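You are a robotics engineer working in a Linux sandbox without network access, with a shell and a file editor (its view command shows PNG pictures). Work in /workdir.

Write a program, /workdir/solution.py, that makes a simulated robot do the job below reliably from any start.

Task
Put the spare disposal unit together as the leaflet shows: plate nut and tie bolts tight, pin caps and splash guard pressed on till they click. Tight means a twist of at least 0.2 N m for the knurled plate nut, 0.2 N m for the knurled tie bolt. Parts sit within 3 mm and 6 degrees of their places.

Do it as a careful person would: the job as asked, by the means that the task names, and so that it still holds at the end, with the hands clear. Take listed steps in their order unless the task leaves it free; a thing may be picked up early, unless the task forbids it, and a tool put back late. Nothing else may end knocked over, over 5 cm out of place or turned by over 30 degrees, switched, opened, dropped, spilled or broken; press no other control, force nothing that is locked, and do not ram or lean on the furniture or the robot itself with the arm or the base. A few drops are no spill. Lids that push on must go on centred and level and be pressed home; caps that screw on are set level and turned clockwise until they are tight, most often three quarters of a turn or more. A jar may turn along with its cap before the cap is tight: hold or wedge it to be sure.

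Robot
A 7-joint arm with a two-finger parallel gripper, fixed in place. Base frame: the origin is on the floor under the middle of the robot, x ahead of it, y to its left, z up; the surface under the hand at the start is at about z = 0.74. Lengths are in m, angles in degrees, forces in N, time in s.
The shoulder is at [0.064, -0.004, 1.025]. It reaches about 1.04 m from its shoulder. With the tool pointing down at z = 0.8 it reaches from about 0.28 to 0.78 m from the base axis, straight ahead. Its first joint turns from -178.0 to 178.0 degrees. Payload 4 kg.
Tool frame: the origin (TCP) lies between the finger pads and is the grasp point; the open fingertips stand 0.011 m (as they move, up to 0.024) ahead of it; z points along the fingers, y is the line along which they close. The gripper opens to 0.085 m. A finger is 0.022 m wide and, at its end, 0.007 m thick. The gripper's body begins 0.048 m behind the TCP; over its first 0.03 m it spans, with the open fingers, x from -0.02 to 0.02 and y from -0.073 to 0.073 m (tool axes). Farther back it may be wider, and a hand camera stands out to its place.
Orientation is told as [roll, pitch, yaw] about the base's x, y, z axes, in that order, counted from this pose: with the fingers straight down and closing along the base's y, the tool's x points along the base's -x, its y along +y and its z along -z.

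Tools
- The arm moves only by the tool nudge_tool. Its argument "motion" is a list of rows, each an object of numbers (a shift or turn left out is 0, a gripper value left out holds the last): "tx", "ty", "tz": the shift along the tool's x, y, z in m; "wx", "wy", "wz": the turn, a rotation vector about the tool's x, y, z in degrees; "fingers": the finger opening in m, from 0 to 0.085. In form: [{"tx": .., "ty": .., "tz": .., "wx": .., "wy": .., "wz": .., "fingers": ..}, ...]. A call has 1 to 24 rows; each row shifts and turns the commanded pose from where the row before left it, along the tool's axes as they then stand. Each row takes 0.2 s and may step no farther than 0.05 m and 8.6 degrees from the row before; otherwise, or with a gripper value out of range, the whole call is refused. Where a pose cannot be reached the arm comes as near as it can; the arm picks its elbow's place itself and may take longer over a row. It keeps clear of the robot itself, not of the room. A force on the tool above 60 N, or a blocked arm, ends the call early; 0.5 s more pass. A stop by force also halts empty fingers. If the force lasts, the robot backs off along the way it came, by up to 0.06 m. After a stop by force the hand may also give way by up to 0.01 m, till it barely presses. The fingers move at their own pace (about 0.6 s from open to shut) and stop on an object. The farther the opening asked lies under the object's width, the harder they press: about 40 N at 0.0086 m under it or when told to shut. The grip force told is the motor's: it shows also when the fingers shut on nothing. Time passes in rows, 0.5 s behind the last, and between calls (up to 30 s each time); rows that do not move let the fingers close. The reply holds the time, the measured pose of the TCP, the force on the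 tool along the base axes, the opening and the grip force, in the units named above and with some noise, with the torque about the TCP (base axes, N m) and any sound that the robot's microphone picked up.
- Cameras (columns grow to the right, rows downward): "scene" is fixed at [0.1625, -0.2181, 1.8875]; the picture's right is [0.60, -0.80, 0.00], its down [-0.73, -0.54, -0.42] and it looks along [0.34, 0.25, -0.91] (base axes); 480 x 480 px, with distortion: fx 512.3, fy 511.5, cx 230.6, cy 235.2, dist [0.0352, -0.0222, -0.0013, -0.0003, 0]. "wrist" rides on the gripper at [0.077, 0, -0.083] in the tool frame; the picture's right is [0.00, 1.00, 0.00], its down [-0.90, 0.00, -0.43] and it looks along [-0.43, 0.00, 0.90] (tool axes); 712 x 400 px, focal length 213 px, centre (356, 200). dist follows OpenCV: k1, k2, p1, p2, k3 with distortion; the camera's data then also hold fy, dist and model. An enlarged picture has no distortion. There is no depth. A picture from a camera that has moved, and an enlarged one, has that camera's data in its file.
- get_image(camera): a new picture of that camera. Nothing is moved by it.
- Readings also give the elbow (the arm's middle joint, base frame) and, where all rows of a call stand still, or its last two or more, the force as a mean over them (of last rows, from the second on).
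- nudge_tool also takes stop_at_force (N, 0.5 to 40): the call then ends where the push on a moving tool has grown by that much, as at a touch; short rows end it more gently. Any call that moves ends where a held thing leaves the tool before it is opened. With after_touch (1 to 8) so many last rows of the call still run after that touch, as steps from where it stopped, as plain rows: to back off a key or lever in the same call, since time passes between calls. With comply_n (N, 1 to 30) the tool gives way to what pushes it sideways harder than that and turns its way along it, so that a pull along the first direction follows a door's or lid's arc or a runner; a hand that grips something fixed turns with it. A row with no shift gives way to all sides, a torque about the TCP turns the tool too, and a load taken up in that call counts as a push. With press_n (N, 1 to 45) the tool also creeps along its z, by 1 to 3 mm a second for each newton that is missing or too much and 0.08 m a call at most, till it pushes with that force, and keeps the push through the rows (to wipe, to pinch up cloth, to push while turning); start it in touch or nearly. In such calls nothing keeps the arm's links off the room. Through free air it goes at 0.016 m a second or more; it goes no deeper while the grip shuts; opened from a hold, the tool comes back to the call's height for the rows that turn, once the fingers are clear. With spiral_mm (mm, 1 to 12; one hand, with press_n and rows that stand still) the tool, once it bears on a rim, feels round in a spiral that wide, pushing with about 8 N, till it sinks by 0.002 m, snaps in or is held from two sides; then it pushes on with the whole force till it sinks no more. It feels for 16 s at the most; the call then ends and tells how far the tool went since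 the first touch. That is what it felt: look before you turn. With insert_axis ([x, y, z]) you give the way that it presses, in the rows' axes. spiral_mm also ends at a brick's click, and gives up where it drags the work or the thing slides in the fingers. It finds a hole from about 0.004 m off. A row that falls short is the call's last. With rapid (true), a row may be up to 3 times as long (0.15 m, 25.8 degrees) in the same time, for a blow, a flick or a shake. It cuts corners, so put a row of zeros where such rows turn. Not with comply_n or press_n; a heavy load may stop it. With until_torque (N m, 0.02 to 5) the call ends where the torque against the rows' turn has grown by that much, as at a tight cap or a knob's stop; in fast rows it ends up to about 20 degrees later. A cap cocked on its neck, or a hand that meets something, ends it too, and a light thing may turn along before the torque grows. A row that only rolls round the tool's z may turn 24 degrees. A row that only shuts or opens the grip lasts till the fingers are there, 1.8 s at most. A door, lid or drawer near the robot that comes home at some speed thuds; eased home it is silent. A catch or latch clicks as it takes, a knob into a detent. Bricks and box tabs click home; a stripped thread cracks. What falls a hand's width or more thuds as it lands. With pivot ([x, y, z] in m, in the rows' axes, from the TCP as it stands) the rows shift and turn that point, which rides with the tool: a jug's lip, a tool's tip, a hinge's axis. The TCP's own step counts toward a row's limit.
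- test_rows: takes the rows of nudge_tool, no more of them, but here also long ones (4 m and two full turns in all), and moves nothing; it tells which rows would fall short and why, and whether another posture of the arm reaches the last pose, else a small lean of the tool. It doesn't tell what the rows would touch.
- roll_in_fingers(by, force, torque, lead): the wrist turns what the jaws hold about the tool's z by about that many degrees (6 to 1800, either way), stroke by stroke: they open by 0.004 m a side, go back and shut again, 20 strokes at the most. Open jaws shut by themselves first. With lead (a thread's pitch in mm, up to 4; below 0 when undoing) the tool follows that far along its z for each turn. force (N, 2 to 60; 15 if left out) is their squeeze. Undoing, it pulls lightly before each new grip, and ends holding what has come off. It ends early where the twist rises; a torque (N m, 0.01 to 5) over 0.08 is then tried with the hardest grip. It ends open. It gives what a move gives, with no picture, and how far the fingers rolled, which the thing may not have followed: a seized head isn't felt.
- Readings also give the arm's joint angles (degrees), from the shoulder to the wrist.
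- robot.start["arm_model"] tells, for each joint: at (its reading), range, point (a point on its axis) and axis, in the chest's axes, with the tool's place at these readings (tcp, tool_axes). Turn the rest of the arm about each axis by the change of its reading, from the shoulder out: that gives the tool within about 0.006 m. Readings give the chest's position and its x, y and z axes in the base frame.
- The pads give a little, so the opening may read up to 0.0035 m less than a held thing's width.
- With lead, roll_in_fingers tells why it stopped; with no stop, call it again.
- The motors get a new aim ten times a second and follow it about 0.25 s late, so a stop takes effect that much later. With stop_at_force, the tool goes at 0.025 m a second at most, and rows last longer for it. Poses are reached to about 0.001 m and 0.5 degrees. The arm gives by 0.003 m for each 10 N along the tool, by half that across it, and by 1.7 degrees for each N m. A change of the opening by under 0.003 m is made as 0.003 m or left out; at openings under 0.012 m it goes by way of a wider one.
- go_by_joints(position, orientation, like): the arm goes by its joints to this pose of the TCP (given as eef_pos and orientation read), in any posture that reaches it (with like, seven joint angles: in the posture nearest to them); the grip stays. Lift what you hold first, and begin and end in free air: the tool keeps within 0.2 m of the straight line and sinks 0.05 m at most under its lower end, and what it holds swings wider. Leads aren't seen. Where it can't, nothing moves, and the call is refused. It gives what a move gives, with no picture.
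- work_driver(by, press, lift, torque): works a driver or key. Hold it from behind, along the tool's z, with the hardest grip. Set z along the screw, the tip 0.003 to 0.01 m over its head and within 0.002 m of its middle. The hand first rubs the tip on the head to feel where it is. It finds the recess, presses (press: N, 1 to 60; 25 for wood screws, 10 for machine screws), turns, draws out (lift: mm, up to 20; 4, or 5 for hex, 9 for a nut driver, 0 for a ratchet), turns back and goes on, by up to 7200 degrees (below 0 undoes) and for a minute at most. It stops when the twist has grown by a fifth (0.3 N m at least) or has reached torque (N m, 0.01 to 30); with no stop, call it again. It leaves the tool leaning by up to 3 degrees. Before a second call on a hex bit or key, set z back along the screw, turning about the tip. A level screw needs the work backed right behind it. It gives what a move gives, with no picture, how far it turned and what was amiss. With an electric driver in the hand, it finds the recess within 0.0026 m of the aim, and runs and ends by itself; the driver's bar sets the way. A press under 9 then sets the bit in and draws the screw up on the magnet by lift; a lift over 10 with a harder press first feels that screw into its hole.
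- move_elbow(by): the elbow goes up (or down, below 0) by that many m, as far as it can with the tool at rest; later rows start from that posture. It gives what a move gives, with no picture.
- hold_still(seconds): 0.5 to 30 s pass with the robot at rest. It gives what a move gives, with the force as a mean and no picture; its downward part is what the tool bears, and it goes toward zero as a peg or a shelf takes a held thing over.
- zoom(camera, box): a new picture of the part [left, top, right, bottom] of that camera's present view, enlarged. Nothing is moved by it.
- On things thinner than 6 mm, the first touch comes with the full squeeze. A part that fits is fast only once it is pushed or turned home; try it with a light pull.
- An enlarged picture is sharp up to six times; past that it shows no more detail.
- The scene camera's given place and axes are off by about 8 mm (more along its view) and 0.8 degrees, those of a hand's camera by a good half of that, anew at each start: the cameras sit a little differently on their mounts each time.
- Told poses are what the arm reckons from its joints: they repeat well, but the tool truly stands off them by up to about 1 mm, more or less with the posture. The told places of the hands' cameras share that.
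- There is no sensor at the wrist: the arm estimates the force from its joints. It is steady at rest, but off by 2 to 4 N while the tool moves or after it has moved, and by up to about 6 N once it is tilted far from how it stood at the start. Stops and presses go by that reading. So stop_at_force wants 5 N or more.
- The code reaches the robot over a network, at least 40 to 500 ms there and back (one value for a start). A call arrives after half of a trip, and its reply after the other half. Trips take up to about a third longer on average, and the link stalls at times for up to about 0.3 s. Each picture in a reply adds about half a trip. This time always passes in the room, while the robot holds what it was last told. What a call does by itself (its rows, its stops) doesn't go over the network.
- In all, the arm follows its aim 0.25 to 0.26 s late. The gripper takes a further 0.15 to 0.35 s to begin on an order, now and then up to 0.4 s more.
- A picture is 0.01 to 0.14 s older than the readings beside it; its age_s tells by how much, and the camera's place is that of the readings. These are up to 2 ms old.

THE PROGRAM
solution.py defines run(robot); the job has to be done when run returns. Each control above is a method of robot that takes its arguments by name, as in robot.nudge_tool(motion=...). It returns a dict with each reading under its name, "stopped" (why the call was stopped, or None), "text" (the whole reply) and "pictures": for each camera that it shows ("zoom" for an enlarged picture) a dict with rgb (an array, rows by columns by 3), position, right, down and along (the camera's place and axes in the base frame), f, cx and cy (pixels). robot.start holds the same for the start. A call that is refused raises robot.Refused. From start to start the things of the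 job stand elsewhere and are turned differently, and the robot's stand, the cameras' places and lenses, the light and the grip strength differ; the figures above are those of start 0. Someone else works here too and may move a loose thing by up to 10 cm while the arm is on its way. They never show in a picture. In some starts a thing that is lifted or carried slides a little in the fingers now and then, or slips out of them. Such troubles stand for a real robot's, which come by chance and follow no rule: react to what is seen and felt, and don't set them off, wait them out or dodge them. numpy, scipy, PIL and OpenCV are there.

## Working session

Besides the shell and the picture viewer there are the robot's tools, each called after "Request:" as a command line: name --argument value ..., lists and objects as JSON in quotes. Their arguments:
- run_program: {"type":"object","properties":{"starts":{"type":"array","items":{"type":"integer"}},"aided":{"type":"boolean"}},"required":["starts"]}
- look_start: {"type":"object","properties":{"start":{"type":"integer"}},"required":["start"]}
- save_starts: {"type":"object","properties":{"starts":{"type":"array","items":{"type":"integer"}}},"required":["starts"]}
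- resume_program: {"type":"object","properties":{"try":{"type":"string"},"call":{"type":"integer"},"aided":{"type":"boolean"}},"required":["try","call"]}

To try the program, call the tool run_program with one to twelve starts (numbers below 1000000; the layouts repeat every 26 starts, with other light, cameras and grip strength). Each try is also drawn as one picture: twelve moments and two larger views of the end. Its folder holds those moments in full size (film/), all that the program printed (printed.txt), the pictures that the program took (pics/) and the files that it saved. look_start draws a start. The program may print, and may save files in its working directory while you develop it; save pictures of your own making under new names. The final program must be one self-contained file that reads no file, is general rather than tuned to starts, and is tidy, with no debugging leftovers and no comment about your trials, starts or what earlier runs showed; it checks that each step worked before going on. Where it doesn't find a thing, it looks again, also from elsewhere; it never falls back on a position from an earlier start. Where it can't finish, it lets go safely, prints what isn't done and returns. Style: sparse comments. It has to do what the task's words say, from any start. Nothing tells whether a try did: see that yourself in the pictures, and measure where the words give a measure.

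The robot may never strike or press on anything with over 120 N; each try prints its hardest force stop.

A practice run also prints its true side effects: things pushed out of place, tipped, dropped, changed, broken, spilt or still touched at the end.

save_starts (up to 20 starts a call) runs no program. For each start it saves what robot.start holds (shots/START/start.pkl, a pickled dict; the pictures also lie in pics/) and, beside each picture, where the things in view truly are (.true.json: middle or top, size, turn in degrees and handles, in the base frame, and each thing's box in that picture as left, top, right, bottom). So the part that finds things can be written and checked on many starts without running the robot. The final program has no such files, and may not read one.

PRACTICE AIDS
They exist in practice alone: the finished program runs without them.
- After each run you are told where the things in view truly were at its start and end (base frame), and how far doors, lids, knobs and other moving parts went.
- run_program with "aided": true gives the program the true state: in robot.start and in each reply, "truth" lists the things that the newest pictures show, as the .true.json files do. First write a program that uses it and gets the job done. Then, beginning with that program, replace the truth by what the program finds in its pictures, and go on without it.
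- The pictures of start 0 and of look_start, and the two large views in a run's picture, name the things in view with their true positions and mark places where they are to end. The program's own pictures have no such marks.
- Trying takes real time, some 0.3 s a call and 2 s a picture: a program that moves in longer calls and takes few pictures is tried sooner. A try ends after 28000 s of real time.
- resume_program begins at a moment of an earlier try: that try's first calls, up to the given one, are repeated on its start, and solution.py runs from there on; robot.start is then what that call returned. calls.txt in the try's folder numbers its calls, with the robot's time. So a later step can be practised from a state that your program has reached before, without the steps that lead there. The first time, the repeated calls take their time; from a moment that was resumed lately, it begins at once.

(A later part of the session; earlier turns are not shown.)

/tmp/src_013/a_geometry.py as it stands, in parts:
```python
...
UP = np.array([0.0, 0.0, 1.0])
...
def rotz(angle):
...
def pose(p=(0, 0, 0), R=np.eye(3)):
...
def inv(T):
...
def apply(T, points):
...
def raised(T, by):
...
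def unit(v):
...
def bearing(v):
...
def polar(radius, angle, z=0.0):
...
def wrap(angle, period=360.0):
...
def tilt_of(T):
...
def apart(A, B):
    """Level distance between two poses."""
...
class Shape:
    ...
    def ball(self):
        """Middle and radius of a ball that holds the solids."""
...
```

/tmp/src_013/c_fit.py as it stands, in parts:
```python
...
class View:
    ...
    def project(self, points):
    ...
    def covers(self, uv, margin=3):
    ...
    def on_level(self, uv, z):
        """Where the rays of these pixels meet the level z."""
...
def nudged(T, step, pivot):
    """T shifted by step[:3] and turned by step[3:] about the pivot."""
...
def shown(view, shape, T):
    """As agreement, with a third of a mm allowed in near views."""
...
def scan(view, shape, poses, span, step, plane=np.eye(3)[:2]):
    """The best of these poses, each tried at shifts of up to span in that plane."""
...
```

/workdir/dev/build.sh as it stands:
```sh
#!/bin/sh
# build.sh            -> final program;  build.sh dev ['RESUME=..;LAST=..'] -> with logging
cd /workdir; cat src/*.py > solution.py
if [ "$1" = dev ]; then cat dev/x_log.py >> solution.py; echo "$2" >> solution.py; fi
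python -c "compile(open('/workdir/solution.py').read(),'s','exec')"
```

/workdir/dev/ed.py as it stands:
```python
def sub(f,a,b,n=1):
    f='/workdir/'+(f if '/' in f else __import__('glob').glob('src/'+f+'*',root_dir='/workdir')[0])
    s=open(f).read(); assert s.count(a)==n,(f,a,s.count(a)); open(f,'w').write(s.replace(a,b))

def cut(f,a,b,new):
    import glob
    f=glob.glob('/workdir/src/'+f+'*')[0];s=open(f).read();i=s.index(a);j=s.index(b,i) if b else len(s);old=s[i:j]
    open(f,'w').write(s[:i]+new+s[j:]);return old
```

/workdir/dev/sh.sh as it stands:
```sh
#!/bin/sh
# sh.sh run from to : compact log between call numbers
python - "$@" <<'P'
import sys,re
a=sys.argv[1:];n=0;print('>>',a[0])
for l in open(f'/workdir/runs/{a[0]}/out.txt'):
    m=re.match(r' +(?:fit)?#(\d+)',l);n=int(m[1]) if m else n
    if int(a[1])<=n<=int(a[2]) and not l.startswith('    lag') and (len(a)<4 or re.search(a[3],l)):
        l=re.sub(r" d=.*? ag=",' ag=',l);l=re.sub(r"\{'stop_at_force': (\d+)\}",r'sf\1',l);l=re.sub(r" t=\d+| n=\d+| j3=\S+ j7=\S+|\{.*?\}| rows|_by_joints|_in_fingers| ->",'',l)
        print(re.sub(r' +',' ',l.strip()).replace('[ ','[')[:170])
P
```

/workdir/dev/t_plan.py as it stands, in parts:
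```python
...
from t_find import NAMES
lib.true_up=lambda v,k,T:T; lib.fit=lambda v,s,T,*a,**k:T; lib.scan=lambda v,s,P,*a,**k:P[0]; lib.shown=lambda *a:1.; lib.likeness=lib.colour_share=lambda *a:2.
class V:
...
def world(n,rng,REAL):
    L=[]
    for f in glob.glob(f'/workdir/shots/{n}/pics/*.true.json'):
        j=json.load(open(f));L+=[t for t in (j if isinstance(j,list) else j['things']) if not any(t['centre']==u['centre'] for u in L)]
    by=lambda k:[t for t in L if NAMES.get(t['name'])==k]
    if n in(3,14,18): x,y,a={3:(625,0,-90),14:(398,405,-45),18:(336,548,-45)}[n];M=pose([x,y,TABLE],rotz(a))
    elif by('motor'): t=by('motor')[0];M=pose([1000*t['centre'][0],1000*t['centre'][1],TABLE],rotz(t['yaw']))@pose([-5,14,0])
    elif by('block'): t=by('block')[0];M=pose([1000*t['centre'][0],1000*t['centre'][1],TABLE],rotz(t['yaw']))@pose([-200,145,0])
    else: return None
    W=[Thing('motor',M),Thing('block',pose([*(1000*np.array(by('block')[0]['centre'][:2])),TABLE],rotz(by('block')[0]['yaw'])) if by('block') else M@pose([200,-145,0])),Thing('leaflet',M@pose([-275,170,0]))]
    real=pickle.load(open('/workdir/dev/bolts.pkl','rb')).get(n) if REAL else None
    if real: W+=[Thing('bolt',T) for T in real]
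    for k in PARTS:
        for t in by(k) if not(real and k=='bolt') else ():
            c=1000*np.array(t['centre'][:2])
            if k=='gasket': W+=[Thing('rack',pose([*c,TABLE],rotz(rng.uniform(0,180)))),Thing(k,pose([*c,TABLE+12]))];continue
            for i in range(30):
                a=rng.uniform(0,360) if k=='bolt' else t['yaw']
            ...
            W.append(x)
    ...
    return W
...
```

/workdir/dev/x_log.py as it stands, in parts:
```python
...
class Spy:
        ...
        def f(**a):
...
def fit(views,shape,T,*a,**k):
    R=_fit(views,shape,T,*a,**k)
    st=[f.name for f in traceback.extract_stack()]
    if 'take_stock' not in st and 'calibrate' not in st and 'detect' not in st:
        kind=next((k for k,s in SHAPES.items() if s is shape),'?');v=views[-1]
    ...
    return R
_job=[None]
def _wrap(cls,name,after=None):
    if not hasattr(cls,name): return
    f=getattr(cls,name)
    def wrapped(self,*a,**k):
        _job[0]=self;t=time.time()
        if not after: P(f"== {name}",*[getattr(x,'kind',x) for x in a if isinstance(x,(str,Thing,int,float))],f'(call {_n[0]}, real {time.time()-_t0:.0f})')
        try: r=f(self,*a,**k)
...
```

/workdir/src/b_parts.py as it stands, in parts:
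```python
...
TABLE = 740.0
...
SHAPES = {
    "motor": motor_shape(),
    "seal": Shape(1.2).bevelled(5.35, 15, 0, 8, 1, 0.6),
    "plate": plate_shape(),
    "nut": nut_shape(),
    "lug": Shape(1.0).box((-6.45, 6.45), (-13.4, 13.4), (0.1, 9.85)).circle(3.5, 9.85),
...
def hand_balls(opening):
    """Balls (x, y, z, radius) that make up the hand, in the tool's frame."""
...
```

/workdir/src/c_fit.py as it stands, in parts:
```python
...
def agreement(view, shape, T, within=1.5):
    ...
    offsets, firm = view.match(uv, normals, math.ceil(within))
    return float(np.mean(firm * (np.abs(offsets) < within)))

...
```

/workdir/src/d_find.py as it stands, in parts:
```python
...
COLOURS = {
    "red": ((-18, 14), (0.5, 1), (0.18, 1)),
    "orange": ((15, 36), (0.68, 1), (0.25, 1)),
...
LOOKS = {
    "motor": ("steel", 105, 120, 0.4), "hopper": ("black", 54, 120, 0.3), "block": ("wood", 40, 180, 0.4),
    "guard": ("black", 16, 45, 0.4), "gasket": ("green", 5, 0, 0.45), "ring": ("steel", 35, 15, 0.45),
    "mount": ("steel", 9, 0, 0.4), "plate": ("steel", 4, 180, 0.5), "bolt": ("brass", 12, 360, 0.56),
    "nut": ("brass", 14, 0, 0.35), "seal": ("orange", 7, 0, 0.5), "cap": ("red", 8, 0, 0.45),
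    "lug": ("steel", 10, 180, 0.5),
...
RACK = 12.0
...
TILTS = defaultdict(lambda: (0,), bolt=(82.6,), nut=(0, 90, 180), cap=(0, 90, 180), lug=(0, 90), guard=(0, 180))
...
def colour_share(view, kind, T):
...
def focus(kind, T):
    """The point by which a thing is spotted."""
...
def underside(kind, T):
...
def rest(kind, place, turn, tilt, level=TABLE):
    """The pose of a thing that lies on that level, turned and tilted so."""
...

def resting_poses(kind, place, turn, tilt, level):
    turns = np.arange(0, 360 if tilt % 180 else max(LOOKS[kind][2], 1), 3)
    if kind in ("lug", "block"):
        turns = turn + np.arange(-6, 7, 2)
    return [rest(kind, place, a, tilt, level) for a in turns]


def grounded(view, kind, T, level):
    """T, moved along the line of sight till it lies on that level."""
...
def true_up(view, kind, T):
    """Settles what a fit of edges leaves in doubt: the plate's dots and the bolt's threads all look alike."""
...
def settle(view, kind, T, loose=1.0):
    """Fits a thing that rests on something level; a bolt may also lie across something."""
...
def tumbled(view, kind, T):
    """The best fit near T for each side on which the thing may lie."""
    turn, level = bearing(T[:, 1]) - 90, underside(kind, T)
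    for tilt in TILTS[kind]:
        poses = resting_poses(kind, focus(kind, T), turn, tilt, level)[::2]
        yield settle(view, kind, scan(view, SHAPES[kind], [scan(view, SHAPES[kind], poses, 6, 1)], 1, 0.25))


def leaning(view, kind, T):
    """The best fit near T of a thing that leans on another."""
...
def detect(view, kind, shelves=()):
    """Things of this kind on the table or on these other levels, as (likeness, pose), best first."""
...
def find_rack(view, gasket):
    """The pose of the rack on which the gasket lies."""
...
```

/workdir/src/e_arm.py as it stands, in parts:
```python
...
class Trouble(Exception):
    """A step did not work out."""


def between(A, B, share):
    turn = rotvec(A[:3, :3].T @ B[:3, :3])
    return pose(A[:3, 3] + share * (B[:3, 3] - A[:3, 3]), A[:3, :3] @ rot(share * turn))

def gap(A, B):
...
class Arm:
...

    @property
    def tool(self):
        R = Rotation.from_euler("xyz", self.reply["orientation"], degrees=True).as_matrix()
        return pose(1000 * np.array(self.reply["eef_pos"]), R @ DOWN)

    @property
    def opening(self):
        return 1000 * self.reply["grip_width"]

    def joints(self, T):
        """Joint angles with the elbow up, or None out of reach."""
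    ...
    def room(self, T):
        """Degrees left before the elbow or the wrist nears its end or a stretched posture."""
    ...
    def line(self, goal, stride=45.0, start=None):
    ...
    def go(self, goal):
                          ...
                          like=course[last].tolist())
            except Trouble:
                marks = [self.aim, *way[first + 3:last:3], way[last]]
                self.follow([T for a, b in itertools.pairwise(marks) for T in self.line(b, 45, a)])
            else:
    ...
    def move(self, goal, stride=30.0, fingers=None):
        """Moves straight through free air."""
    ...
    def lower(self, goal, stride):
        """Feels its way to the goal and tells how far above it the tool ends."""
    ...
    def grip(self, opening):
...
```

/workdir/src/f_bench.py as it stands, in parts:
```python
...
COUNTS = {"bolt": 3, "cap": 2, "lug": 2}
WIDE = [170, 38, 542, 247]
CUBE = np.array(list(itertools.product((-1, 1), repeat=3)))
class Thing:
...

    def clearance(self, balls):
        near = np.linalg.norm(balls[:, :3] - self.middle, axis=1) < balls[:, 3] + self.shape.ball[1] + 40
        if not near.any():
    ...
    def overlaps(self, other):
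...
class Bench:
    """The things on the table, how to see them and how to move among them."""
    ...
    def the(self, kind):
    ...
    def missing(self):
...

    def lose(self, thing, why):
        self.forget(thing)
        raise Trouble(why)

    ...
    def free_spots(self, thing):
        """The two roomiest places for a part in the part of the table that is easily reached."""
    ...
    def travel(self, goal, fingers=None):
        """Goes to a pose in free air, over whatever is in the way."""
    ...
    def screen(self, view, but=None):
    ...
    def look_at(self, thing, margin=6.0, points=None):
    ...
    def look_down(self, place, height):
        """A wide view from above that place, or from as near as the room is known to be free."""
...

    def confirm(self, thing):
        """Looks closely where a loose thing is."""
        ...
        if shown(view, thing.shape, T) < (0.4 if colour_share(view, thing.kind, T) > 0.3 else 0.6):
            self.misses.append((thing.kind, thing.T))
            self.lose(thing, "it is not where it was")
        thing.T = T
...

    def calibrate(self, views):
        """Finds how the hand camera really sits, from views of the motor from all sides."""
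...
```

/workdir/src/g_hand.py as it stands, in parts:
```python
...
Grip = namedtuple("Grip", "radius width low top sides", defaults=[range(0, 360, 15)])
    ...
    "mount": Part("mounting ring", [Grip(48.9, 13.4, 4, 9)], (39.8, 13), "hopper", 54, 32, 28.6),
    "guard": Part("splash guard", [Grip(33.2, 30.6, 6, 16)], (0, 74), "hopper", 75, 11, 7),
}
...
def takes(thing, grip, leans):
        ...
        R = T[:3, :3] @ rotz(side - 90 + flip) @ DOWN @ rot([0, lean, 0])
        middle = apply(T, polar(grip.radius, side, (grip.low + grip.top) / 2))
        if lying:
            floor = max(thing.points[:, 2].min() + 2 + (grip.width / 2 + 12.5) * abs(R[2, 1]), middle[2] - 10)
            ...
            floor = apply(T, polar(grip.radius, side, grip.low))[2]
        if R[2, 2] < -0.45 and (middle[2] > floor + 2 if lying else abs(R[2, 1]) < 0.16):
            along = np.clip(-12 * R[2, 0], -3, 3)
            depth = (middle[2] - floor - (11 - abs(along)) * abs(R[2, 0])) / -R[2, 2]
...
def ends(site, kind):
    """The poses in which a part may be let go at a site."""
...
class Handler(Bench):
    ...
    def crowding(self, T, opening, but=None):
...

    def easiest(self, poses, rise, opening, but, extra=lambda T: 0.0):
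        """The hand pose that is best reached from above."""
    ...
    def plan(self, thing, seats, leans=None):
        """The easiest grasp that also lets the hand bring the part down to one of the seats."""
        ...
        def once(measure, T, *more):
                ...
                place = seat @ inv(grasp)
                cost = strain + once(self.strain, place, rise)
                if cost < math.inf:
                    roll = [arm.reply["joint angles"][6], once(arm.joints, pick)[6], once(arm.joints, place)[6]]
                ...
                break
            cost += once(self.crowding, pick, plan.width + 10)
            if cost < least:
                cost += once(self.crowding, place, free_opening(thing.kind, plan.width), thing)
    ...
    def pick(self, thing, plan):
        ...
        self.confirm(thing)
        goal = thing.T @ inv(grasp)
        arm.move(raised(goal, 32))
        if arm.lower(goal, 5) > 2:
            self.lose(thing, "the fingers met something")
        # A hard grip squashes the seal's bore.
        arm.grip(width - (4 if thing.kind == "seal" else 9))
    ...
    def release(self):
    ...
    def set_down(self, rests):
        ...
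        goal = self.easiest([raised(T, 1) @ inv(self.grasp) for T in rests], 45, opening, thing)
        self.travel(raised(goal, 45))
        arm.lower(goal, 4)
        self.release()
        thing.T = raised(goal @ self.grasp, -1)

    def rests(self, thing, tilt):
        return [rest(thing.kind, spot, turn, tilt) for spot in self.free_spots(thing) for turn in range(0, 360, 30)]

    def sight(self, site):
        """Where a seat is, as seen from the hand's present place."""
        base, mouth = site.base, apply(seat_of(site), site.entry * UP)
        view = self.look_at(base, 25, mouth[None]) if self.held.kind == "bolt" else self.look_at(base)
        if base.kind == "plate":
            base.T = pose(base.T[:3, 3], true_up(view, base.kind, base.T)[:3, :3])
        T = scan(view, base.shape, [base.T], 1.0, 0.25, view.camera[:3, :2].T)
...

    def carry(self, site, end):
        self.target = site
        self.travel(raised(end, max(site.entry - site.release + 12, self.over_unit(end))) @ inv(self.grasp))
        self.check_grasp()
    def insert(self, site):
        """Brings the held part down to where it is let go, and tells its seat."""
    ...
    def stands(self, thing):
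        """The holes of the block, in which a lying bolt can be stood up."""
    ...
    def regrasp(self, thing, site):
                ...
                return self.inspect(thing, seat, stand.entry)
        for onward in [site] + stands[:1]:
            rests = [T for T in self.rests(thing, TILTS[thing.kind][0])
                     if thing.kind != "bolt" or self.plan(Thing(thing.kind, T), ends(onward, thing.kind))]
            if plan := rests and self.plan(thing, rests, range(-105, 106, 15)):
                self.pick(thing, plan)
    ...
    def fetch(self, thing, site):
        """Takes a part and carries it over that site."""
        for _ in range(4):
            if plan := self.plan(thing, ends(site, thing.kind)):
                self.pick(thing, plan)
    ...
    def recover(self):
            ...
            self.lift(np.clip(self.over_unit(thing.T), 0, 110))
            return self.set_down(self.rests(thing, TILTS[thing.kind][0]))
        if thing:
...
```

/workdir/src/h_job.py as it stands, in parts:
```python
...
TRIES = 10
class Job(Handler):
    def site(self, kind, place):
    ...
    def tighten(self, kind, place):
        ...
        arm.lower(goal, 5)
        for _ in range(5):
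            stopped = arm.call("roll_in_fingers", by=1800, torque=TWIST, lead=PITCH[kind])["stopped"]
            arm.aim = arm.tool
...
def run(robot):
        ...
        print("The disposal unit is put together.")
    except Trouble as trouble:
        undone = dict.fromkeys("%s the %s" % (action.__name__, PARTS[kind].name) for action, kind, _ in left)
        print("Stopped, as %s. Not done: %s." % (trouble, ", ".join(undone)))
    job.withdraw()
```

View /tmp/a.png

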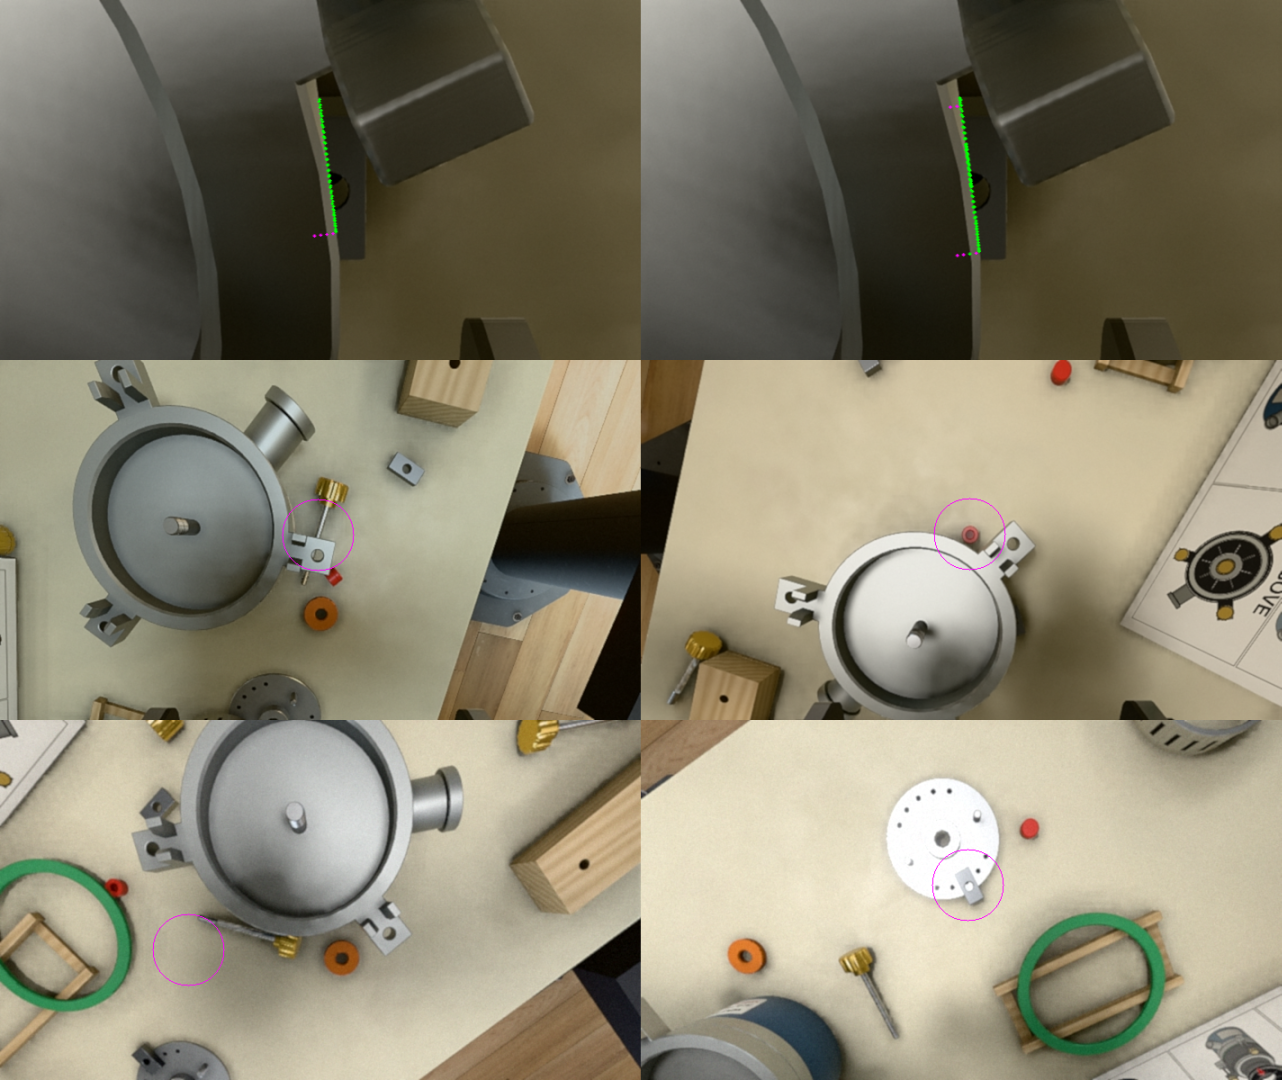

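```bash
cd /workdir/dev && cat > /tmp/e8.py <<'EOF'
import sys; sys.path.insert(0,'/workdir/dev')
from ed import sub,cut
sub('d_','"red": ((-18, 14), (0.5, 1)','"red": ((-18, 14), (0.4, 1)')
sub('c_','''    return float(np.mean(firm * (np.abs(offsets) < within)))''','''    return float(firm @ (np.abs(offsets) < within)) / max(len(uv), 60)''')
cut('d_','def resting_poses(','def grounded(','''def resting_poses(kind, place, turn, tilt, level):
    period = 360 if tilt % 180 else max(LOOKS[kind][2], 1)
    turns = np.arange(-6, 7, 2) if kind in ("lug", "block") else wrap(np.arange(0, period, 3), period)
    return [rest(kind, place, turn + a, tilt, level) for a in turns]


''')
sub('d_','''    turn, level = bearing(T[:, 1]) - 90, underside(kind, T)
    for tilt in TILTS[kind]:
        poses = resting_poses(kind, focus(kind, T), turn, tilt, level)[::2]
        yield settle(view, kind, scan(view, SHAPES[kind], [scan(view, SHAPES[kind], poses, 6, 1)], 1, 0.25))
''','''    level = TABLE if underside(kind, T) < TABLE + 2.5 else underside(kind, T)
    for tilt in TILTS[kind]:
        poses = resting_poses(kind, focus(kind, T), bearing(T[:, 1]) - 90, tilt, level)[::2]
        best = scan(view, SHAPES[kind], [scan(view, SHAPES[kind], poses, 8, 1)], 1, 0.25)
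        yield settle(view, kind, true_up(view, kind, best))
''')
cut('f_','    def confirm(self, thing):','    def calibrate(','''    def touches(self, thing):
        balls = np.c_[thing.points, np.zeros(len(thing.points))]
        return any(t.clearance(balls) < 3 for t in self.things if t is not thing)

    def recognise(self, thing):
        """Looks closely how a loose thing lies, and tells how well the picture bears that out."""
        view, kind = self.look_at(thing, 10), thing.kind
        T = settle(view, kind, scan(view, thing.shape, [thing.T], 6, 0.6))
        sides = list(tumbled(view, kind, T))
        fits = [(0.03, settle(view, kind, true_up(view, kind, T))), *((0, T) for T in sides)]
        if kind != "block" and self.touches(thing):
            fits += [(-0.08, leaning(view, kind, T)) for T in sides]
        thing.T = max(fits, key=lambda f: f[0] + shown(view, thing.shape, f[1]))[1]
        return shown(view, thing.shape, thing.T) - 0.2 * (colour_share(view, kind, thing.T) < 0.3)

    def confirm(self, thing):
        if self.recognise(thing) < 0.4:
            self.lose(thing, "it is not where it was")

    def plausible(self, thing):
        if sum(kind == thing.kind and apart(T, thing.T) < 8 for kind, T in self.misses) > 2:
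            return False
        borne = underside(thing.kind, thing.T) < TABLE + RACK + 3 or self.touches(thing)
        return borne and not any(thing.overlaps(t) for t in self.things)

    def add(self, thing, view):
        self.things.append(thing)
        if thing.kind == "gasket" and abs(thing.T[2, 3] - TABLE - RACK) < 4 and not self.touches(thing):
            self.things = [t for t in self.things if t.kind != "rack"]
            self.things.append(Thing("rack", find_rack(self.screen(view), thing.T)))

    def take_stock(self, views, kinds=LOOKS):
        """Adds the missing things that these views show."""
        for kind in (k for k in self.missing() if k in kinds):
            found = [(*f, view) for view in views for f in detect(self.screen(view), kind) if f[0] >= 1]
            for _, T, view in sorted(found, key=lambda f: -f[0]):
                if kind in self.missing() and self.plausible(Thing(kind, T)):
                    self.add(Thing(kind, T), view)

    def arc(self, outward):
        """Places along an arc over the table."""
        middle = self.scene.on_level(self.scene.centre, TABLE) - self.arm.shoulder
        radius = np.clip(np.linalg.norm(middle[:2]), 420, 600) + outward
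        way = math.copysign(1, bearing(middle) - bearing(self.arm.aim[:3, 3] - self.arm.shoulder))
        return [self.arm.shoulder + polar(radius, bearing(middle) + way * turn) for turn in range(-60, 61, 20)]

    def sweep(self, outward):
        return [self.look_down(place, 430) for place in self.arc(outward)]

    def search(self, kind, near):
        """Looks for a missing thing from above a place, from round it, and then all over the table."""
        motor = self.the("motor")
        places = [] if near is None else [near] + [near + polar(110, a) for a in (0, 120, 240)]
        places += [motor.middle + polar(150, a) for a in range(0, 360, 72)] + self.arc(-110) + self.arc(70)[::-1]
        for place in places:
            view = self.screen(self.look_down(place, 330))
            shelves = [round(t.T[2, 3]) + SHELVES[t.kind] for t in self.things
                       if t.kind in SHELVES and view.covers(view.project(t.middle))]
            for score, T in detect(view, kind, shelves)[:4]:
                thing = Thing(kind, T)
                if score > 0.6 and self.recognise(thing) > 0.55 and self.plausible(thing):
                    return self.add(thing, view)
        raise Hopeless("it was not found")

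''')
sub('f_','''WIDE = [''','''SHELVES = {"motor": 86, "plate": 4, "rack": 12, "block": 40, "guard": 16, "hopper": 54, "mount": 9}
WIDE = [''')
sub('f_','''    def lose(self, thing, why):
''','''    def lose(self, thing, why):
        self.misses.append((thing.kind, thing.T))
''')
sub('f_','''    def clearance(self, balls):
        near''','''    @property
    def toppled(self):
        return self.kind != "bolt" and tilt_of(self.T) > 45

    @property
    def resting_tilt(self):
        return min(TILTS[self.kind], key=lambda tilt: abs(tilt - tilt_of(self.T)))

    def clearance(self, balls):
        near''')
sub('e_','''    """A step did not work out."""
''','''    """A step did not work out."""


class Hopeless(Trouble):
    """Trying again would not help."""
''')
sub('h_','''            except Trouble:
                if attempt == TRIES - 1:
''','''            except Trouble as trouble:
                if attempt == TRIES - 1 or isinstance(trouble, Hopeless):
''')
sub('g_','''        self.misses.append((thing.kind, thing.T))
''','')
sub('g_','Grip(33.2, 30.6, 6, 16)','Grip(34, 28, 6, 16)')
sub('g_','''        middle = apply(T, polar(grip.radius, side, (grip.low + grip.top) / 2))
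''','''        middle = apply(T, polar(grip.radius, side, (grip.low * (not thing.toppled) + grip.top) / 2))
''')
sub('g_','''        if R[2, 2] < -0.45 and (middle[2] > floor + 2 if lying else abs(R[2, 1]) < 0.16):
''','''        steep = -R[2, 2] > (0.9 if thing.toppled else 0.45)
        if steep and (middle[2] > floor + 2 if lying else abs(R[2, 1]) < 0.16):
''')
sub('g_','''                cost = strain + once(self.strain, place, rise)
''','''                cost = strain + once(self.strain, place, rise) if abs(place[2, 1]) < 0.3 else math.inf
''')
sub('g_','''            cost += once(self.crowding, pick, plan.width + 10)
''','''            cost += once(self.hindrance, pick, plan.width, thing)
''')
sub('g_','''    def easiest(self''','''    def hindrance(self, T, width, thing):
        """As crowding, for fingers that must also catch nothing else as they close."""
        return math.inf if self.clearance([T], width + 4, thing) < 0 else self.crowding(T, width + 10)

    def easiest(self''')
sub('g_','''        goal = thing.T @ inv(grasp)
        arm.move(raised(goal, 32))
''','''        goal = thing.T @ inv(grasp)
        if gap(arm.aim, goal)[1] > 20 or min(self.clearance([goal], width + more, thing) for more in (4, 10)) < -1:
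            raise Trouble("it lies otherwise than it seemed")
        arm.move(raised(goal, 32))
''')
cut('g_','        self.travel(raised(goal, 45))\n        arm.lower(goal, 4)','    def sight(','''        self.travel(raised(goal, 45))
        arm.lower(raised(goal, max(0, TABLE - apply(goal, hand_balls(arm.opening)[:, :3])[:, 2].min())), 4)
        self.release()
        thing.T = goal @ self.grasp
        topple = (thing.resting_tilt - tilt_of(thing.T)) * unit(np.cross(UP, thing.T[:3, 2]))
        T = nudged(thing.T, np.r_[0, 0, 0, topple], thing.middle)
        thing.T = raised(T, TABLE - underside(thing.kind, T))

    def rests(self, thing, tilt):
        spins = range(0, 180, 30) if thing.resting_tilt == 180 else [0]
        return [rest(thing.kind, spot, turn, tilt) @ pose(R=rotz(spin))
                for spot in self.free_spots(thing) for turn in range(0, 360, 30) for spin in spins]

''')
sub('g_','''    def carry(self, site, end):
        self.target = site
''','''    def bring_near(self, base):
        """Carries the held part low over the table, for as much of the way as is free."""
        arm, middle = self.arm, apply(self.arm.aim @ self.grasp, self.held.shape.ball[0])
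        turn = wrap(bearing(base.middle - arm.shoulder) - bearing(middle - arm.shoulder))
        way = arm.line(nudged(arm.aim, np.r_[(base.middle - middle)[:2], 0, 0, 0, turn], middle), 10)
        free = list(itertools.takewhile(lambda T: arm.room(T) >= 0 and self.clearance([T], arm.opening) > 12, way))
        if len(free) > 8:
            arm.move(free[-5])

    def carry(self, site, end):
        self.target = site
        self.bring_near(site.base)
''')
sub('g_','''        for onward in [site] + stands[:1]:
            rests = [T for T in self.rests(thing, TILTS[thing.kind][0])
''','''        # A toppled part is turned most of the way on to its next side, and settles there.
        tilt = thing.resting_tilt - 70 * thing.toppled
        for onward in [site] + stands[:1]:
            rests = [T for T in self.rests(thing, tilt)
''')
sub('g_','range(-105, 106, 15)','range(-180, 180, 10)')
sub('g_','''        for _ in range(4):
            if plan := self.plan(thing, ends(site, thing.kind)):''','''        for _ in range(5):
            if plan := not thing.toppled and self.plan(thing, ends(site, thing.kind)):''')
sub('g_','self.rests(thing, TILTS[thing.kind][0]))','self.rests(thing, thing.resting_tilt))')
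sub('dev/x_log.py',"not in st and 'detect' not in st:","not in st and 'detect' not in st and 'true_up' not in st and ('recognise' not in st or st[-2]=='_recog'):")
sub('dev/x_log.py',"_job=[None]\n","""_job=[None]
_rec=Bench.recognise;_la=Bench.look_at;_lastview=[0]
def _look_at(self,*a,**k): _lastview[0]=_la(self,*a,**k);return _lastview[0]
def confirm(self,thing):
    _job[0]=self;r=_rec(self,thing);fit([_lastview[0]],thing.shape,thing.T,[0]*6,(2,));return r
Bench.look_at=_look_at;Bench.recognise=confirm
""")
EOF
python /tmp/e8.py; sed -i 's/^lib.true_up=/lib.tumbled=lambda *a:[]; lib.true_up=/' t_plan.py; python t_plan.py 'range(0,20)'
```

```text
0 calls 300 room 2 cpu 13 h60/6 h60/3 h60/6
1 calls 305 room 0 cpu 13 h60/3 h60/8 h40/13
2 calls 343 room 0 cpu 15 detour:bolt h50/4 bolt:4s h50/4 detour:bolt h60/4
3 calls 336 room 1 cpu 16 detour:bolt h60/6 bolt:4s b60/12 h0/8 h60/3
4 calls 320 room 3 cpu 13 h50/4 h50/4 detour:bolt h60/4 bolt:3s
5 calls 338 room 1 cpu 16 detour:bolt h50/4 bolt:3s detour:bolt h50/4 h50/4
6 calls 210 room 5 cpu 14 detour:bolt h60/4 bolt:3s FAIL install bolt it lies where the hand cannot take it @regrasp [388. -95. 748.]
7 calls 216 room 1 cpu 11 h50/4 h60/5 FAIL install bolt it lies where the hand cannot take it @regrasp [1015.  299.  748.]
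8 calls 313 room 2 cpu 13 detour:bolt h50/5 bolt:4s h50/4 h50/8
9 calls 299 room 0 cpu 9 h20/9 h60/3 h60/3
10 calls 339 room 1 cpu 14 h50/2 b60/12 h0/11 detour:bolt h60/3 bolt:4s
11 calls 323 room 3 cpu 12 h60/4 detour:bolt h60/6 h60/3
12 calls 304 room 1 cpu 10 h60/4 h50/4 h40/5
13 calls 300 room 0 cpu 9 h60/3 h50/9 h60/3
14 calls 320 room 1 cpu 12 h60/3 h50/4 detour:bolt h60/3
15 calls 302 room 1 cpu 10 h60/7 h60/3 h60/6
16 calls 318 room 2 cpu 15 h60/6 detour:bolt h50/4 bolt:5s h60/6
17 calls 321 room 1 cpu 12 detour:lug h60/7 h60/6 h60/3
18 calls 171 room 3 cpu 10 FAIL install bolt it lies where the hand cannot take it @regrasp [317. 321. 749.]
19 calls 196 room 2 cpu 11 h40/6 FAIL install bolt it lies where the hand cannot take it @regrasp [298. 191. 750.]
```

```bash
cd /workdir/dev && ./build.sh dev; cat > ov.sh <<'EOF'
#!/bin/sh
# ov.sh RUNPREFIX : troubles of each run
for d in /workdir/runs/$1*; do echo ">> $(basename $d)"; awk '/^== (install|tighten)/{k=$2" "$3} /^   #/{n=$1} /TROUBLE/{if(n!=m){sub(/ TROUBLE in [a-z_]+ /,"");sub(/a move fell short .stopped in row [0-9]+: /,"");print n,k,":",substr($0,1,50)};m=n} /^== (press|regrasp)/{print n,$2,$3} /^END|^The disposal|^Stopped/{print substr($0,1,60)}' $d/out.txt | uniq -f1 | head -${2:-14}; done
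EOF
chmod +x ov.sh
```

```text
(no output)
```

Request:
run_program --starts '[0,12,18,19]' --aided true

```text
start 0: the program ran to its end; ended at 1576 s after 443 calls; force stops 0; side effects: none; picture: runs/018_start0/film.png
truly, at the start (base frame, m): shaft seal middle [0.337, 0.489, 0.744], turned 115.0 degrees; turning plate middle [0.603, 0.298, 0.751], turned -171.0 degrees; swivel lug middle [0.382, 0.075, 0.745], turned -40.0 degrees; swivel lug middle [0.354, 0.37, 0.745], turned -10.0 degrees; slotted ring middle [0.451, 0.419, 0.757], turned 179.0 degrees; green gasket middle [0.605, 0.46, 0.755], turned -100.0 degrees; black hopper middle [0.637, -0.054, 0.783], turned -172.0 degrees; mounting ring middle [0.435, -0.316, 0.744], turned -5.0 degrees; knurled plate nut middle [0.691, 0.164, 0.75], turned 135.0 degrees; splash guard middle [0.613, -0.303, 0.748], turned 148.0 degrees; red pin cap middle [0.486, 0.315, 0.745], turned -180.0 degrees; red pin cap middle [0.43, 0.537, 0.745], turned 90.0 degrees; knurled tie bolt middle [0.506, -0.093, 0.748], turned 137.0 degrees; knurled tie bolt middle [0.525, -0.03, 0.748], turned -25.0 degrees; knurled tie bolt middle [0.432, -0.198, 0.748], turned -140.0 degrees; disposal unit motor middle [0.511, 0.145, 0.802], turned -90.0 degrees
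truly, at the end (base frame, m): turning plate middle [0.525, 0.151, 0.844], turned 90.0 degrees; swivel lug middle [0.525, 0.12, 0.842], turned -91.0 degrees; slotted ring middle [0.524, 0.15, 0.842], turned 150.0 degrees; green gasket middle [0.524, 0.15, 0.848], turned -101.0 degrees; black hopper middle [0.51, 0.151, 0.894], turned -90.0 degrees; mounting ring middle [0.525, 0.151, 0.909], turned 54.0 degrees; knurled plate nut middle [0.525, 0.15, 0.859], turned 125.0 degrees; splash guard middle [0.525, 0.151, 0.934], turned -150.0 degrees; red pin cap middle [0.525, 0.12, 0.853], turned 172.0 degrees; knurled tie bolt middle [0.565, 0.22, 0.88], turned 58.0 degrees; knurled tie bolt middle [0.565, 0.081, 0.88], turned -89.0 degrees; knurled tie bolt middle [0.445, 0.15, 0.88], turned -168.0 degrees; disposal unit motor middle [0.511, 0.145, 0.802], turned -90.0 degrees; bolt block middle [0.38, -0.05, 0.76], turned -90.0 degrees; leaflet middle [0.792, 0.42, 0.873], turned -90.0 degrees
The disposal unit is put together.

start 12: the program ran to its end; ended at 1579 s after 474 calls; force stops 0; side effects: none; picture: runs/018_start12/film.png
truly, at the start (base frame, m): shaft seal middle [0.371, -0.054, 0.744], turned -93.0 degrees; turning plate middle [0.403, 0.069, 0.751], turned 177.0 degrees; swivel lug middle [0.441, 0.212, 0.745], turned -55.0 degrees; swivel lug middle [0.382, 0.328, 0.745], turned -110.0 degrees; slotted ring middle [0.465, 0.453, 0.757], turned -79.0 degrees; green gasket middle [0.62, 0.342, 0.755], turned -82.0 degrees; black hopper middle [0.576, -0.092, 0.783], turned -179.0 degrees; mounting ring middle [0.434, -0.292, 0.744], turned -98.0 degrees; knurled plate nut middle [0.498, 0.339, 0.75], turned 117.0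 degrees; splash guard middle [0.781, -0.249, 0.748], turned 2.0 degrees; red pin cap middle [0.682, 0.181, 0.745], turned -76.0 degrees; red pin cap middle [0.597, 0.516, 0.745], turned 64.0 degrees; knurled tie bolt middle [0.553, -0.251, 0.748], turned -8.0 degrees; knurled tie bolt middle [0.428, -0.307, 0.752], turned 135.0 degrees; knurled tie bolt middle [0.749, -0.042, 0.748], turned 177.0 degrees; disposal unit motor middle [0.561, 0.095, 0.802], turned -90.0 degrees
truly, at the end (base frame, m): turning plate middle [0.575, 0.1, 0.844], turned 89.0 degrees; swivel lug middle [0.575, 0.131, 0.842], turned -90.0 degrees; slotted ring middle [0.575, 0.101, 0.842], turned -120.0 degrees; green gasket middle [0.575, 0.102, 0.848], turned -73.0 degrees; black hopper middle [0.583, 0.114, 0.894], turned 150.0 degrees; mounting ring middle [0.575, 0.1, 0.909], turned -54.0 degrees; knurled plate nut middle [0.575, 0.101, 0.859], turned 77.0 degrees; splash guard middle [0.575, 0.101, 0.934], turned 49.0 degrees; red pin cap middle [0.576, 0.131, 0.853], turned 38.0 degrees; knurled tie bolt middle [0.615, 0.17, 0.88], turned 124.0 degrees; knurled tie bolt middle [0.495, 0.1, 0.88], turned -56.0 degrees; knurled tie bolt middle [0.616, 0.032, 0.88], turned 74.0 degrees; disposal unit motor middle [0.562, 0.095, 0.802], turned -90.0 degrees; bolt block middle [0.43, -0.1, 0.76], turned -90.0 degrees; ring rest middle [0.62, 0.343, 0.746], turned -82.0 degrees; leaflet middle [0.836, 0.358, 0.873], turned -90.0 degrees
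The disposal unit is put together.

start 18: the program ran to its end; ended at 2102 s after 731 calls; force stops 0; side effects: none; picture: runs/018_start18/film.png
truly, at the start (base frame, m): shaft seal middle [0.023, 0.618, 0.744], turned 44.0 degrees; turning plate middle [0.21, 0.427, 0.751], turned 82.0 degrees; swivel lug middle [0.404, 0.621, 0.745], turned 50.0 degrees; swivel lug middle [0.144, 0.577, 0.745], turned 96.0 degrees; slotted ring middle [0.001, 0.753, 0.757], turned -151.0 degrees; green gasket middle [0.178, 0.807, 0.755], turned -36.0 degrees; black hopper middle [0.494, 0.398, 0.783], turned 139.0 degrees; mounting ring middle [0.597, 0.187, 0.744], turned -78.0 degrees; knurled plate nut middle [0.251, 0.62, 0.75], turned 136.0 degrees; splash guard middle [0.751, 0.327, 0.748], turned 177.0 degrees; red pin cap middle [0.191, 0.603, 0.745], turned 148.0 degrees; red pin cap middle [0.072, 0.61, 0.745], turned -143.0 degrees; knurled tie bolt middle [0.474, 0.147, 0.748], turned -127.0 degrees; knurled tie bolt middle [0.535, 0.197, 0.752], turned -101.0 degrees; knurled tie bolt middle [0.314, 0.314, 0.748], turned -152.0 degrees
truly, at the end (base frame, m): turning plate middle [0.336, 0.549, 0.844], turned 136.0 degrees; swivel lug middle [0.314, 0.57, 0.842], turned 137.0 degrees; slotted ring middle [0.336, 0.548, 0.842], turned 151.0 degrees; green gasket middle [0.336, 0.548, 0.848], turned -140.0 degrees; black hopper middle [0.332, 0.563, 0.894], turned -165.0 degrees; mounting ring middle [0.337, 0.548, 0.909], turned -33.0 degrees; knurled plate nut middle [0.336, 0.548, 0.859], turned 106.0 degrees; splash guard middle [0.336, 0.549, 0.934], turned -150.0 degrees; knurled tie bolt middle [0.315, 0.625, 0.88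], turned 119.0 degrees; knurled tie bolt middle [0.413, 0.528, 0.88], turned -24.0 degrees; knurled tie bolt middle [0.28, 0.491, 0.88], turned 69.0 degrees; disposal unit motor middle [0.33, 0.535, 0.802], turned -45.0 degrees; bolt block middle [0.389, 0.318, 0.76], turned -42.0 degrees; ring rest middle [0.18, 0.798, 0.746], turned -36.0 degrees; leaflet middle [0.345, 0.918, 0.873], turned -47.0 degrees
Stopped, as a move fell short (stopped in row 5: the held thing left the tool; the commanded pose is now the measured one). Not done: install the splash guard.

start 19: the program ran to its end; ended at 647 s after 307 calls; force stops 0; side effects: none; picture: runs/018_start19/film.png
truly, at the start (base frame, m): shaft seal middle [0.273, 0.402, 0.744], turned -50.0 degrees; turning plate middle [0.316, 0.494, 0.751], turned -88.0 degrees; swivel lug middle [0.301, 0.661, 0.745], turned 86.0 degrees; swivel lug middle [0.518, 0.418, 0.745], turned 1.0 degrees; slotted ring middle [0.333, 0.796, 0.757], turned 113.0 degrees; green gasket middle [0.503, 0.63, 0.755], turned -93.0 degrees; black hopper middle [0.588, 0.115, 0.783], turned -9.0 degrees; mounting ring middle [0.346, -0.056, 0.744], turned 111.0 degrees; knurled plate nut middle [0.575, 0.283, 0.75], turned -109.0 degrees; splash guard middle [0.517, -0.07, 0.748], turned 170.0 degrees; red pin cap middle [0.234, 0.691, 0.745], turned -36.0 degrees; red pin cap middle [0.366, 0.643, 0.745], turned -102.0 degrees; knurled tie bolt middle [0.353, 0.144, 0.748], turned 150.0 degrees; knurled tie bolt middle [0.421, 0.464, 0.748], turned -100.0 degrees; knurled tie bolt middle [0.236, -0.019, 0.748], turned -17.0 degrees; disposal unit motor middle [0.411, 0.345, 0.802], turned -90.0 degrees
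truly, at the end (base frame, m): turning plate middle [0.425, 0.35, 0.844], turned -90.0 degrees; swivel lug middle [0.425, 0.319, 0.842], turned 90.0 degrees; slotted ring middle [0.333, 0.796, 0.757], turned 113.0 degrees; green gasket middle [0.503, 0.63, 0.755], turned -93.0 degrees; black hopper middle [0.588, 0.115, 0.783], turned -9.0 degrees; mounting ring middle [0.346, -0.056, 0.744], turned 111.0 degrees; knurled plate nut middle [0.425, 0.35, 0.859], turned -107.0 degrees; splash guard middle [0.517, -0.07, 0.748], turned 170.0 degrees; red pin cap middle [0.234, 0.691, 0.745], turned -36.0 degrees; red pin cap middle [0.366, 0.643, 0.745], turned -102.0 degrees; knurled tie bolt middle [0.421, 0.464, 0.748], turned -100.0 degrees; ring rest middle [0.503, 0.63, 0.746], turned -93.0 degrees; leaflet middle [0.686, 0.628, 0.873], turned -89.0 degrees
Stopped, as it lies where the hand cannot take it. Not done: install the swivel lug, install the pin cap, install the slotted ring, install the gasket, install the hopper, install the tie bolt, tighten the tie bolt, install the mounting ring, install the splash guard.
```

```bash
cd /workdir; mkdir -p keep && cp -r src keep/src_018; dev/ov.sh 018 20; n=$(grep -n '== install guard' runs/018_start0/out.txt | head -1 | sed 's/.*call \([0-9]*\).*/\1/'); dev/sh.sh 018_start0 $((n-14)) 999 | cut -c1-140
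```

```text
>> 018_start0
#434 press guard
The disposal unit is put together.
END real 2088.858074426651 cpu 146.260143486
>> 018_start12
#228 install gasket : the held thing left the tool; the commanded pose i
#457 press guard
#463 install guard : the held thing left the tool; the commanded pose i
#465 press guard
The disposal unit is put together.
END real 1997.3928008079529 cpu 158.361518581
>> 018_start18
#135 install lug : the fingers did not close on it
#140 regrasp lug
#140 install lug : it lies where the hand cannot take it
#274 install gasket : the held thing left the tool; the commanded pose i
#288 install gasket : the fingers did not close on it
#335 regrasp bolt
#398 install bolt : the hand has no room there
#409 install bolt : it lies otherwise than it seemed
#416 install bolt : it is not where it was
#513 install bolt : the hand has no room there
#570 tighten bolt : it did not come tight
#652 press guard
#658 install guard : the held thing left the tool; the commanded pose i
#660 press guard
#666 install guard : the held thing left the tool; the commanded pose i
#668 press guard
#674 install guard : the held thing left the tool; the commanded pose i
#676 press guard
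#682 install guard : the held thing left the tool; the commanded pose i
#684 press guard
>> 018_start19
#138 install lug : the fingers met something
#215 regrasp lug
#215 install lug : it lies where the hand cannot take it
#238 regrasp lug
#238 install lug : it lies where the hand cannot take it
#244 regrasp lug
#244 install lug : it lies where the hand cannot take it
#260 regrasp lug
#260 install lug : it lies where the hand cannot take it
#282 regrasp lug
#282 install lug : it lies where the hand cannot take it
#289 regrasp lug
#289 install lug : it lies where the hand cannot take it
#295 regrasp lug
#295 install lug : it lies where the hand cannot take it
#301 regrasp lug
#301 install lug : it lies where the hand cannot take it
Stopped, as it lies where the hand cannot take it. Not done:
END real 800.692911863327 cpu 162.376583169
>> 018_start0
#399 1 f=4.4 [434.8 -363.9 768.4] F[2.5, 0.8, 3.0] w=13.3/30
#400 4 [435.2 -363.9 813.6] F[0.1, 1.4, 2.0] w=13.3/30
#401 6 [470.4 -240.3 814.1] F[1.7, 0.2, -0.1] w=13.3/30
#402 8 [470.3 -240.5 1005.2] F[-0.4, 0.3, 0.9] w=13.3/30
#403 go [567.3 126.5 1004.8] F[0.4, 0.3, 0.7] w=13.3/30
#404 2 [567.1 126.4 977.7] F[-1.3, 0.2, 0.9] w=13.3/30
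fit#405 check_grasp mount [525.62 151.21 948.19] tilt 0.8 yaw 59.9 ag=0.54 err=[0.6 1.2 1.7]
fit#405 check_grasp mount [524.98 150.58 945.75] tilt 1.8 yaw 59.9 ag=0.86 err=[-0.1 0.7 -0.8]
#406 1 sf8 [567.4 126.2 973.3] F[-1.8, -0.3, 1.1] w=13.3/29
fit#407 check_grasp mount [524.5 150.99 943.19] tilt 0.4 yaw 59.9 ag=0.88 err=[-0.5 0. -0.3]
fit#407 check_grasp mount [524.74 150.97 943.59] tilt 0.6 yaw 59.9 ag=0.88 err=[-0.3 -0. 0.1]
fit#408 sight hopper [524.98 151.63 850.46] tilt 0.3 yaw 30.2 ag=0.73 err=[22.6 -12.6 -0.8]
#409 2 [568. 126.7 969.3] F[-1.3, 0.1, 1.5] w=13.3/30
#410 4 sf8 [568.4 126.8 962.7] F[-0.5, 0.3, 1.5] w=13.3/30
DEPTH mount [0.62 0.29 0.02]
#411 1 f=21.4 [568.5 126.9 963. ] F[-0.4, 0.5, 2.0] w=21.6/0
#412 4 [567.6 126.6 998. ] F[0.6, -0.4, 1.0] w=21.6/0
fit#413 inspect mount [525.28 151.08 904.74] tilt 0.1 yaw 60.0 ag=0.89 err=[0.3 0.1 0.2]
fit#413 inspect mount [525.06 150.66 906.87] tilt 3.6 yaw 60.0 ag=0.82 err=[0.2 -0.1 2.4]
truth [([525.0, 151.0, 909.0], 54.0)]
== install guard (call 413, real 2028)
plan guard [612.21 -302.46 740. ] tilt 0.0 yaw 12.2 pick lean 0 q=[-31. 62. 0. 55. -0. 63. 43.] place lean 0 q=[16. 32. 0. 78. 0. 70. 59.] 0
#414 2 f=38.0 [567.5 126.7 998. ] F[0.6, -0.4, 0.9] w=38.4/0
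#415 go [647.7 -89.2 938.3] F[0.3, 2.1, 2.3] w=38.4/0
#416 go [618.9 -335.7 864.8] F[1.5, 1.2, 1.8] w=38.4/0
#417 3 [619.9 -335.2 815.1] F[0.5, 0.1, 1.3] w=38.4/0
fit#418 confirm guard [612.54 -302.21 739.7 ] tilt 0.0 yaw 12.7 ag=0.89 err=[-0.5 0.8 -0.1]
#419 2 [619.8 -334.8 801.7] F[-0.3, 0.8, 1.6] w=38.4/0
#420 7 sf8 [620.2 -335.3 769.5] F[0.3, -0.2, 2.4] w=38.4/0
#421 1 f=19.0 [620.3 -335.4 769.6] F[0.0, -0.2, 2.7] w=25.6/20
#422 4 [620.1 -335.2 814.3] F[-0.2, 0.7, 0.7] w=25.2/22
#423 11 [581.5 -38.4 814.4] F[-0.4, 1.4, 2.5] w=25.2/22
#424 8 [581.7 -38.3 1004.9] F[0.1, -0.4, -0.4] w=25.2/22
#425 go [557.5 142.6 1005.3] F[-0.2, 0.0, 0.7] w=25.2/22
#426 2 [557.3 142.4 979.1] F[0.0, -0.2, 0.0] w=27.9/31
fit#427 check_grasp guard [524.52 150.55 948.75] tilt 0.6 yaw 74.9 ag=0.80 err=[-0.6 -0.5 -1.1]
fit#427 check_grasp guard [524.47 150.51 948.47] tilt 0.6 yaw 75.0 ag=0.76 err=[-0.6 -0.5 -1.4]
#428 2 sf8 [557.8 142.8 972.4] F[0.0, -0.2, 1.1] w=28.9/40
fit#429 check_grasp guard [524.17 151.4 943.41] tilt 0.3 yaw 75.2 ag=0.87 err=[-0.8 0.4 0.6]
fit#429 check_grasp guard [524.25 151.45 943.49] tilt 0.3 yaw 75.3 ag=0.87 err=[-0.7 0.5 0.6]
fit#430 sight hopper [525.03 151.61 850.28] tilt 0.3 yaw 30.2 ag=0.81 err=[22.6 -12.6 -0.9]
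#431 2 [558.6 143.8 968. ] F[-0.8, -0.2, 1.4] w=28.9/39
#432 4 sf8 [558.5 143. 961.2] F[-1.5, -0.1, 0.7] w=28.9/40
DEPTH guard [0.32 -0.48 -0.35]
#433 1 f=36.0 [558.4 143.7 961.9] F[-0.2, 1.0, 1.5] w=35.6/0
#434 4 [558.3 143.8 997.2] F[1.1, 1.1, 0.5] w=36.0/0
fit#435 inspect guard [525.18 151.12 927.13] tilt 0.5 yaw 74.7 ag=0.87 err=[-0.8 0.1 0.3]
fit#435 inspect guard [525.09 150.97 928.97] tilt 3.4 yaw 74.7 ag=0.61 err=[-0.8 0.4 2.1]
== press guard 32 (call 435, real 2070)
#436 2 f=74.0 [558.4 143.8 996.9] F[1.1, 1.1, 0.5] w=74.7/0
#437 go [524.5 151.1 993.1] F[0.7, 0.0, 2.2] w=74.7/0
#438 2 [524.6 151. 973.2] F[1.4, 1.1, 2.3] w=74.7/0
#439 20 sf32 [525.6 150.5 956.6] F[0.4, -0.3, 6.2] w=74.0/1 heard: snap| stopped in row 20 (force) STOP snap
DEPTH press guard [1.04 -0.16 -0.27]
#440 3 [524.6 150.6 971.4] F[1.1, 1.2, 0.9] w=74.4/0
#441 3 [524.6 150.8 991.2] F[0.3, 1.8, 2.2] w=74.4/0
fit#442 inspect guard [525.01 151.02 925.82] tilt 0.4 yaw 74.7 ag=0.82 err=[0. -0. -0.]
fit#442 inspect guard [524.73 151.13 928.55] tilt 3.3 yaw 75.0 ag=0.60 err=[0.1 0.4 2.7]
truth [([525.0, 151.0, 934.0], -150.0)]
The disposal unit is put together.
#443 7 [524.7 150.8 1069.6] F[0.9, 0.8, 2.0] w=74.4/0
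END real 2088.858074426651 cpu 146.260143486
```

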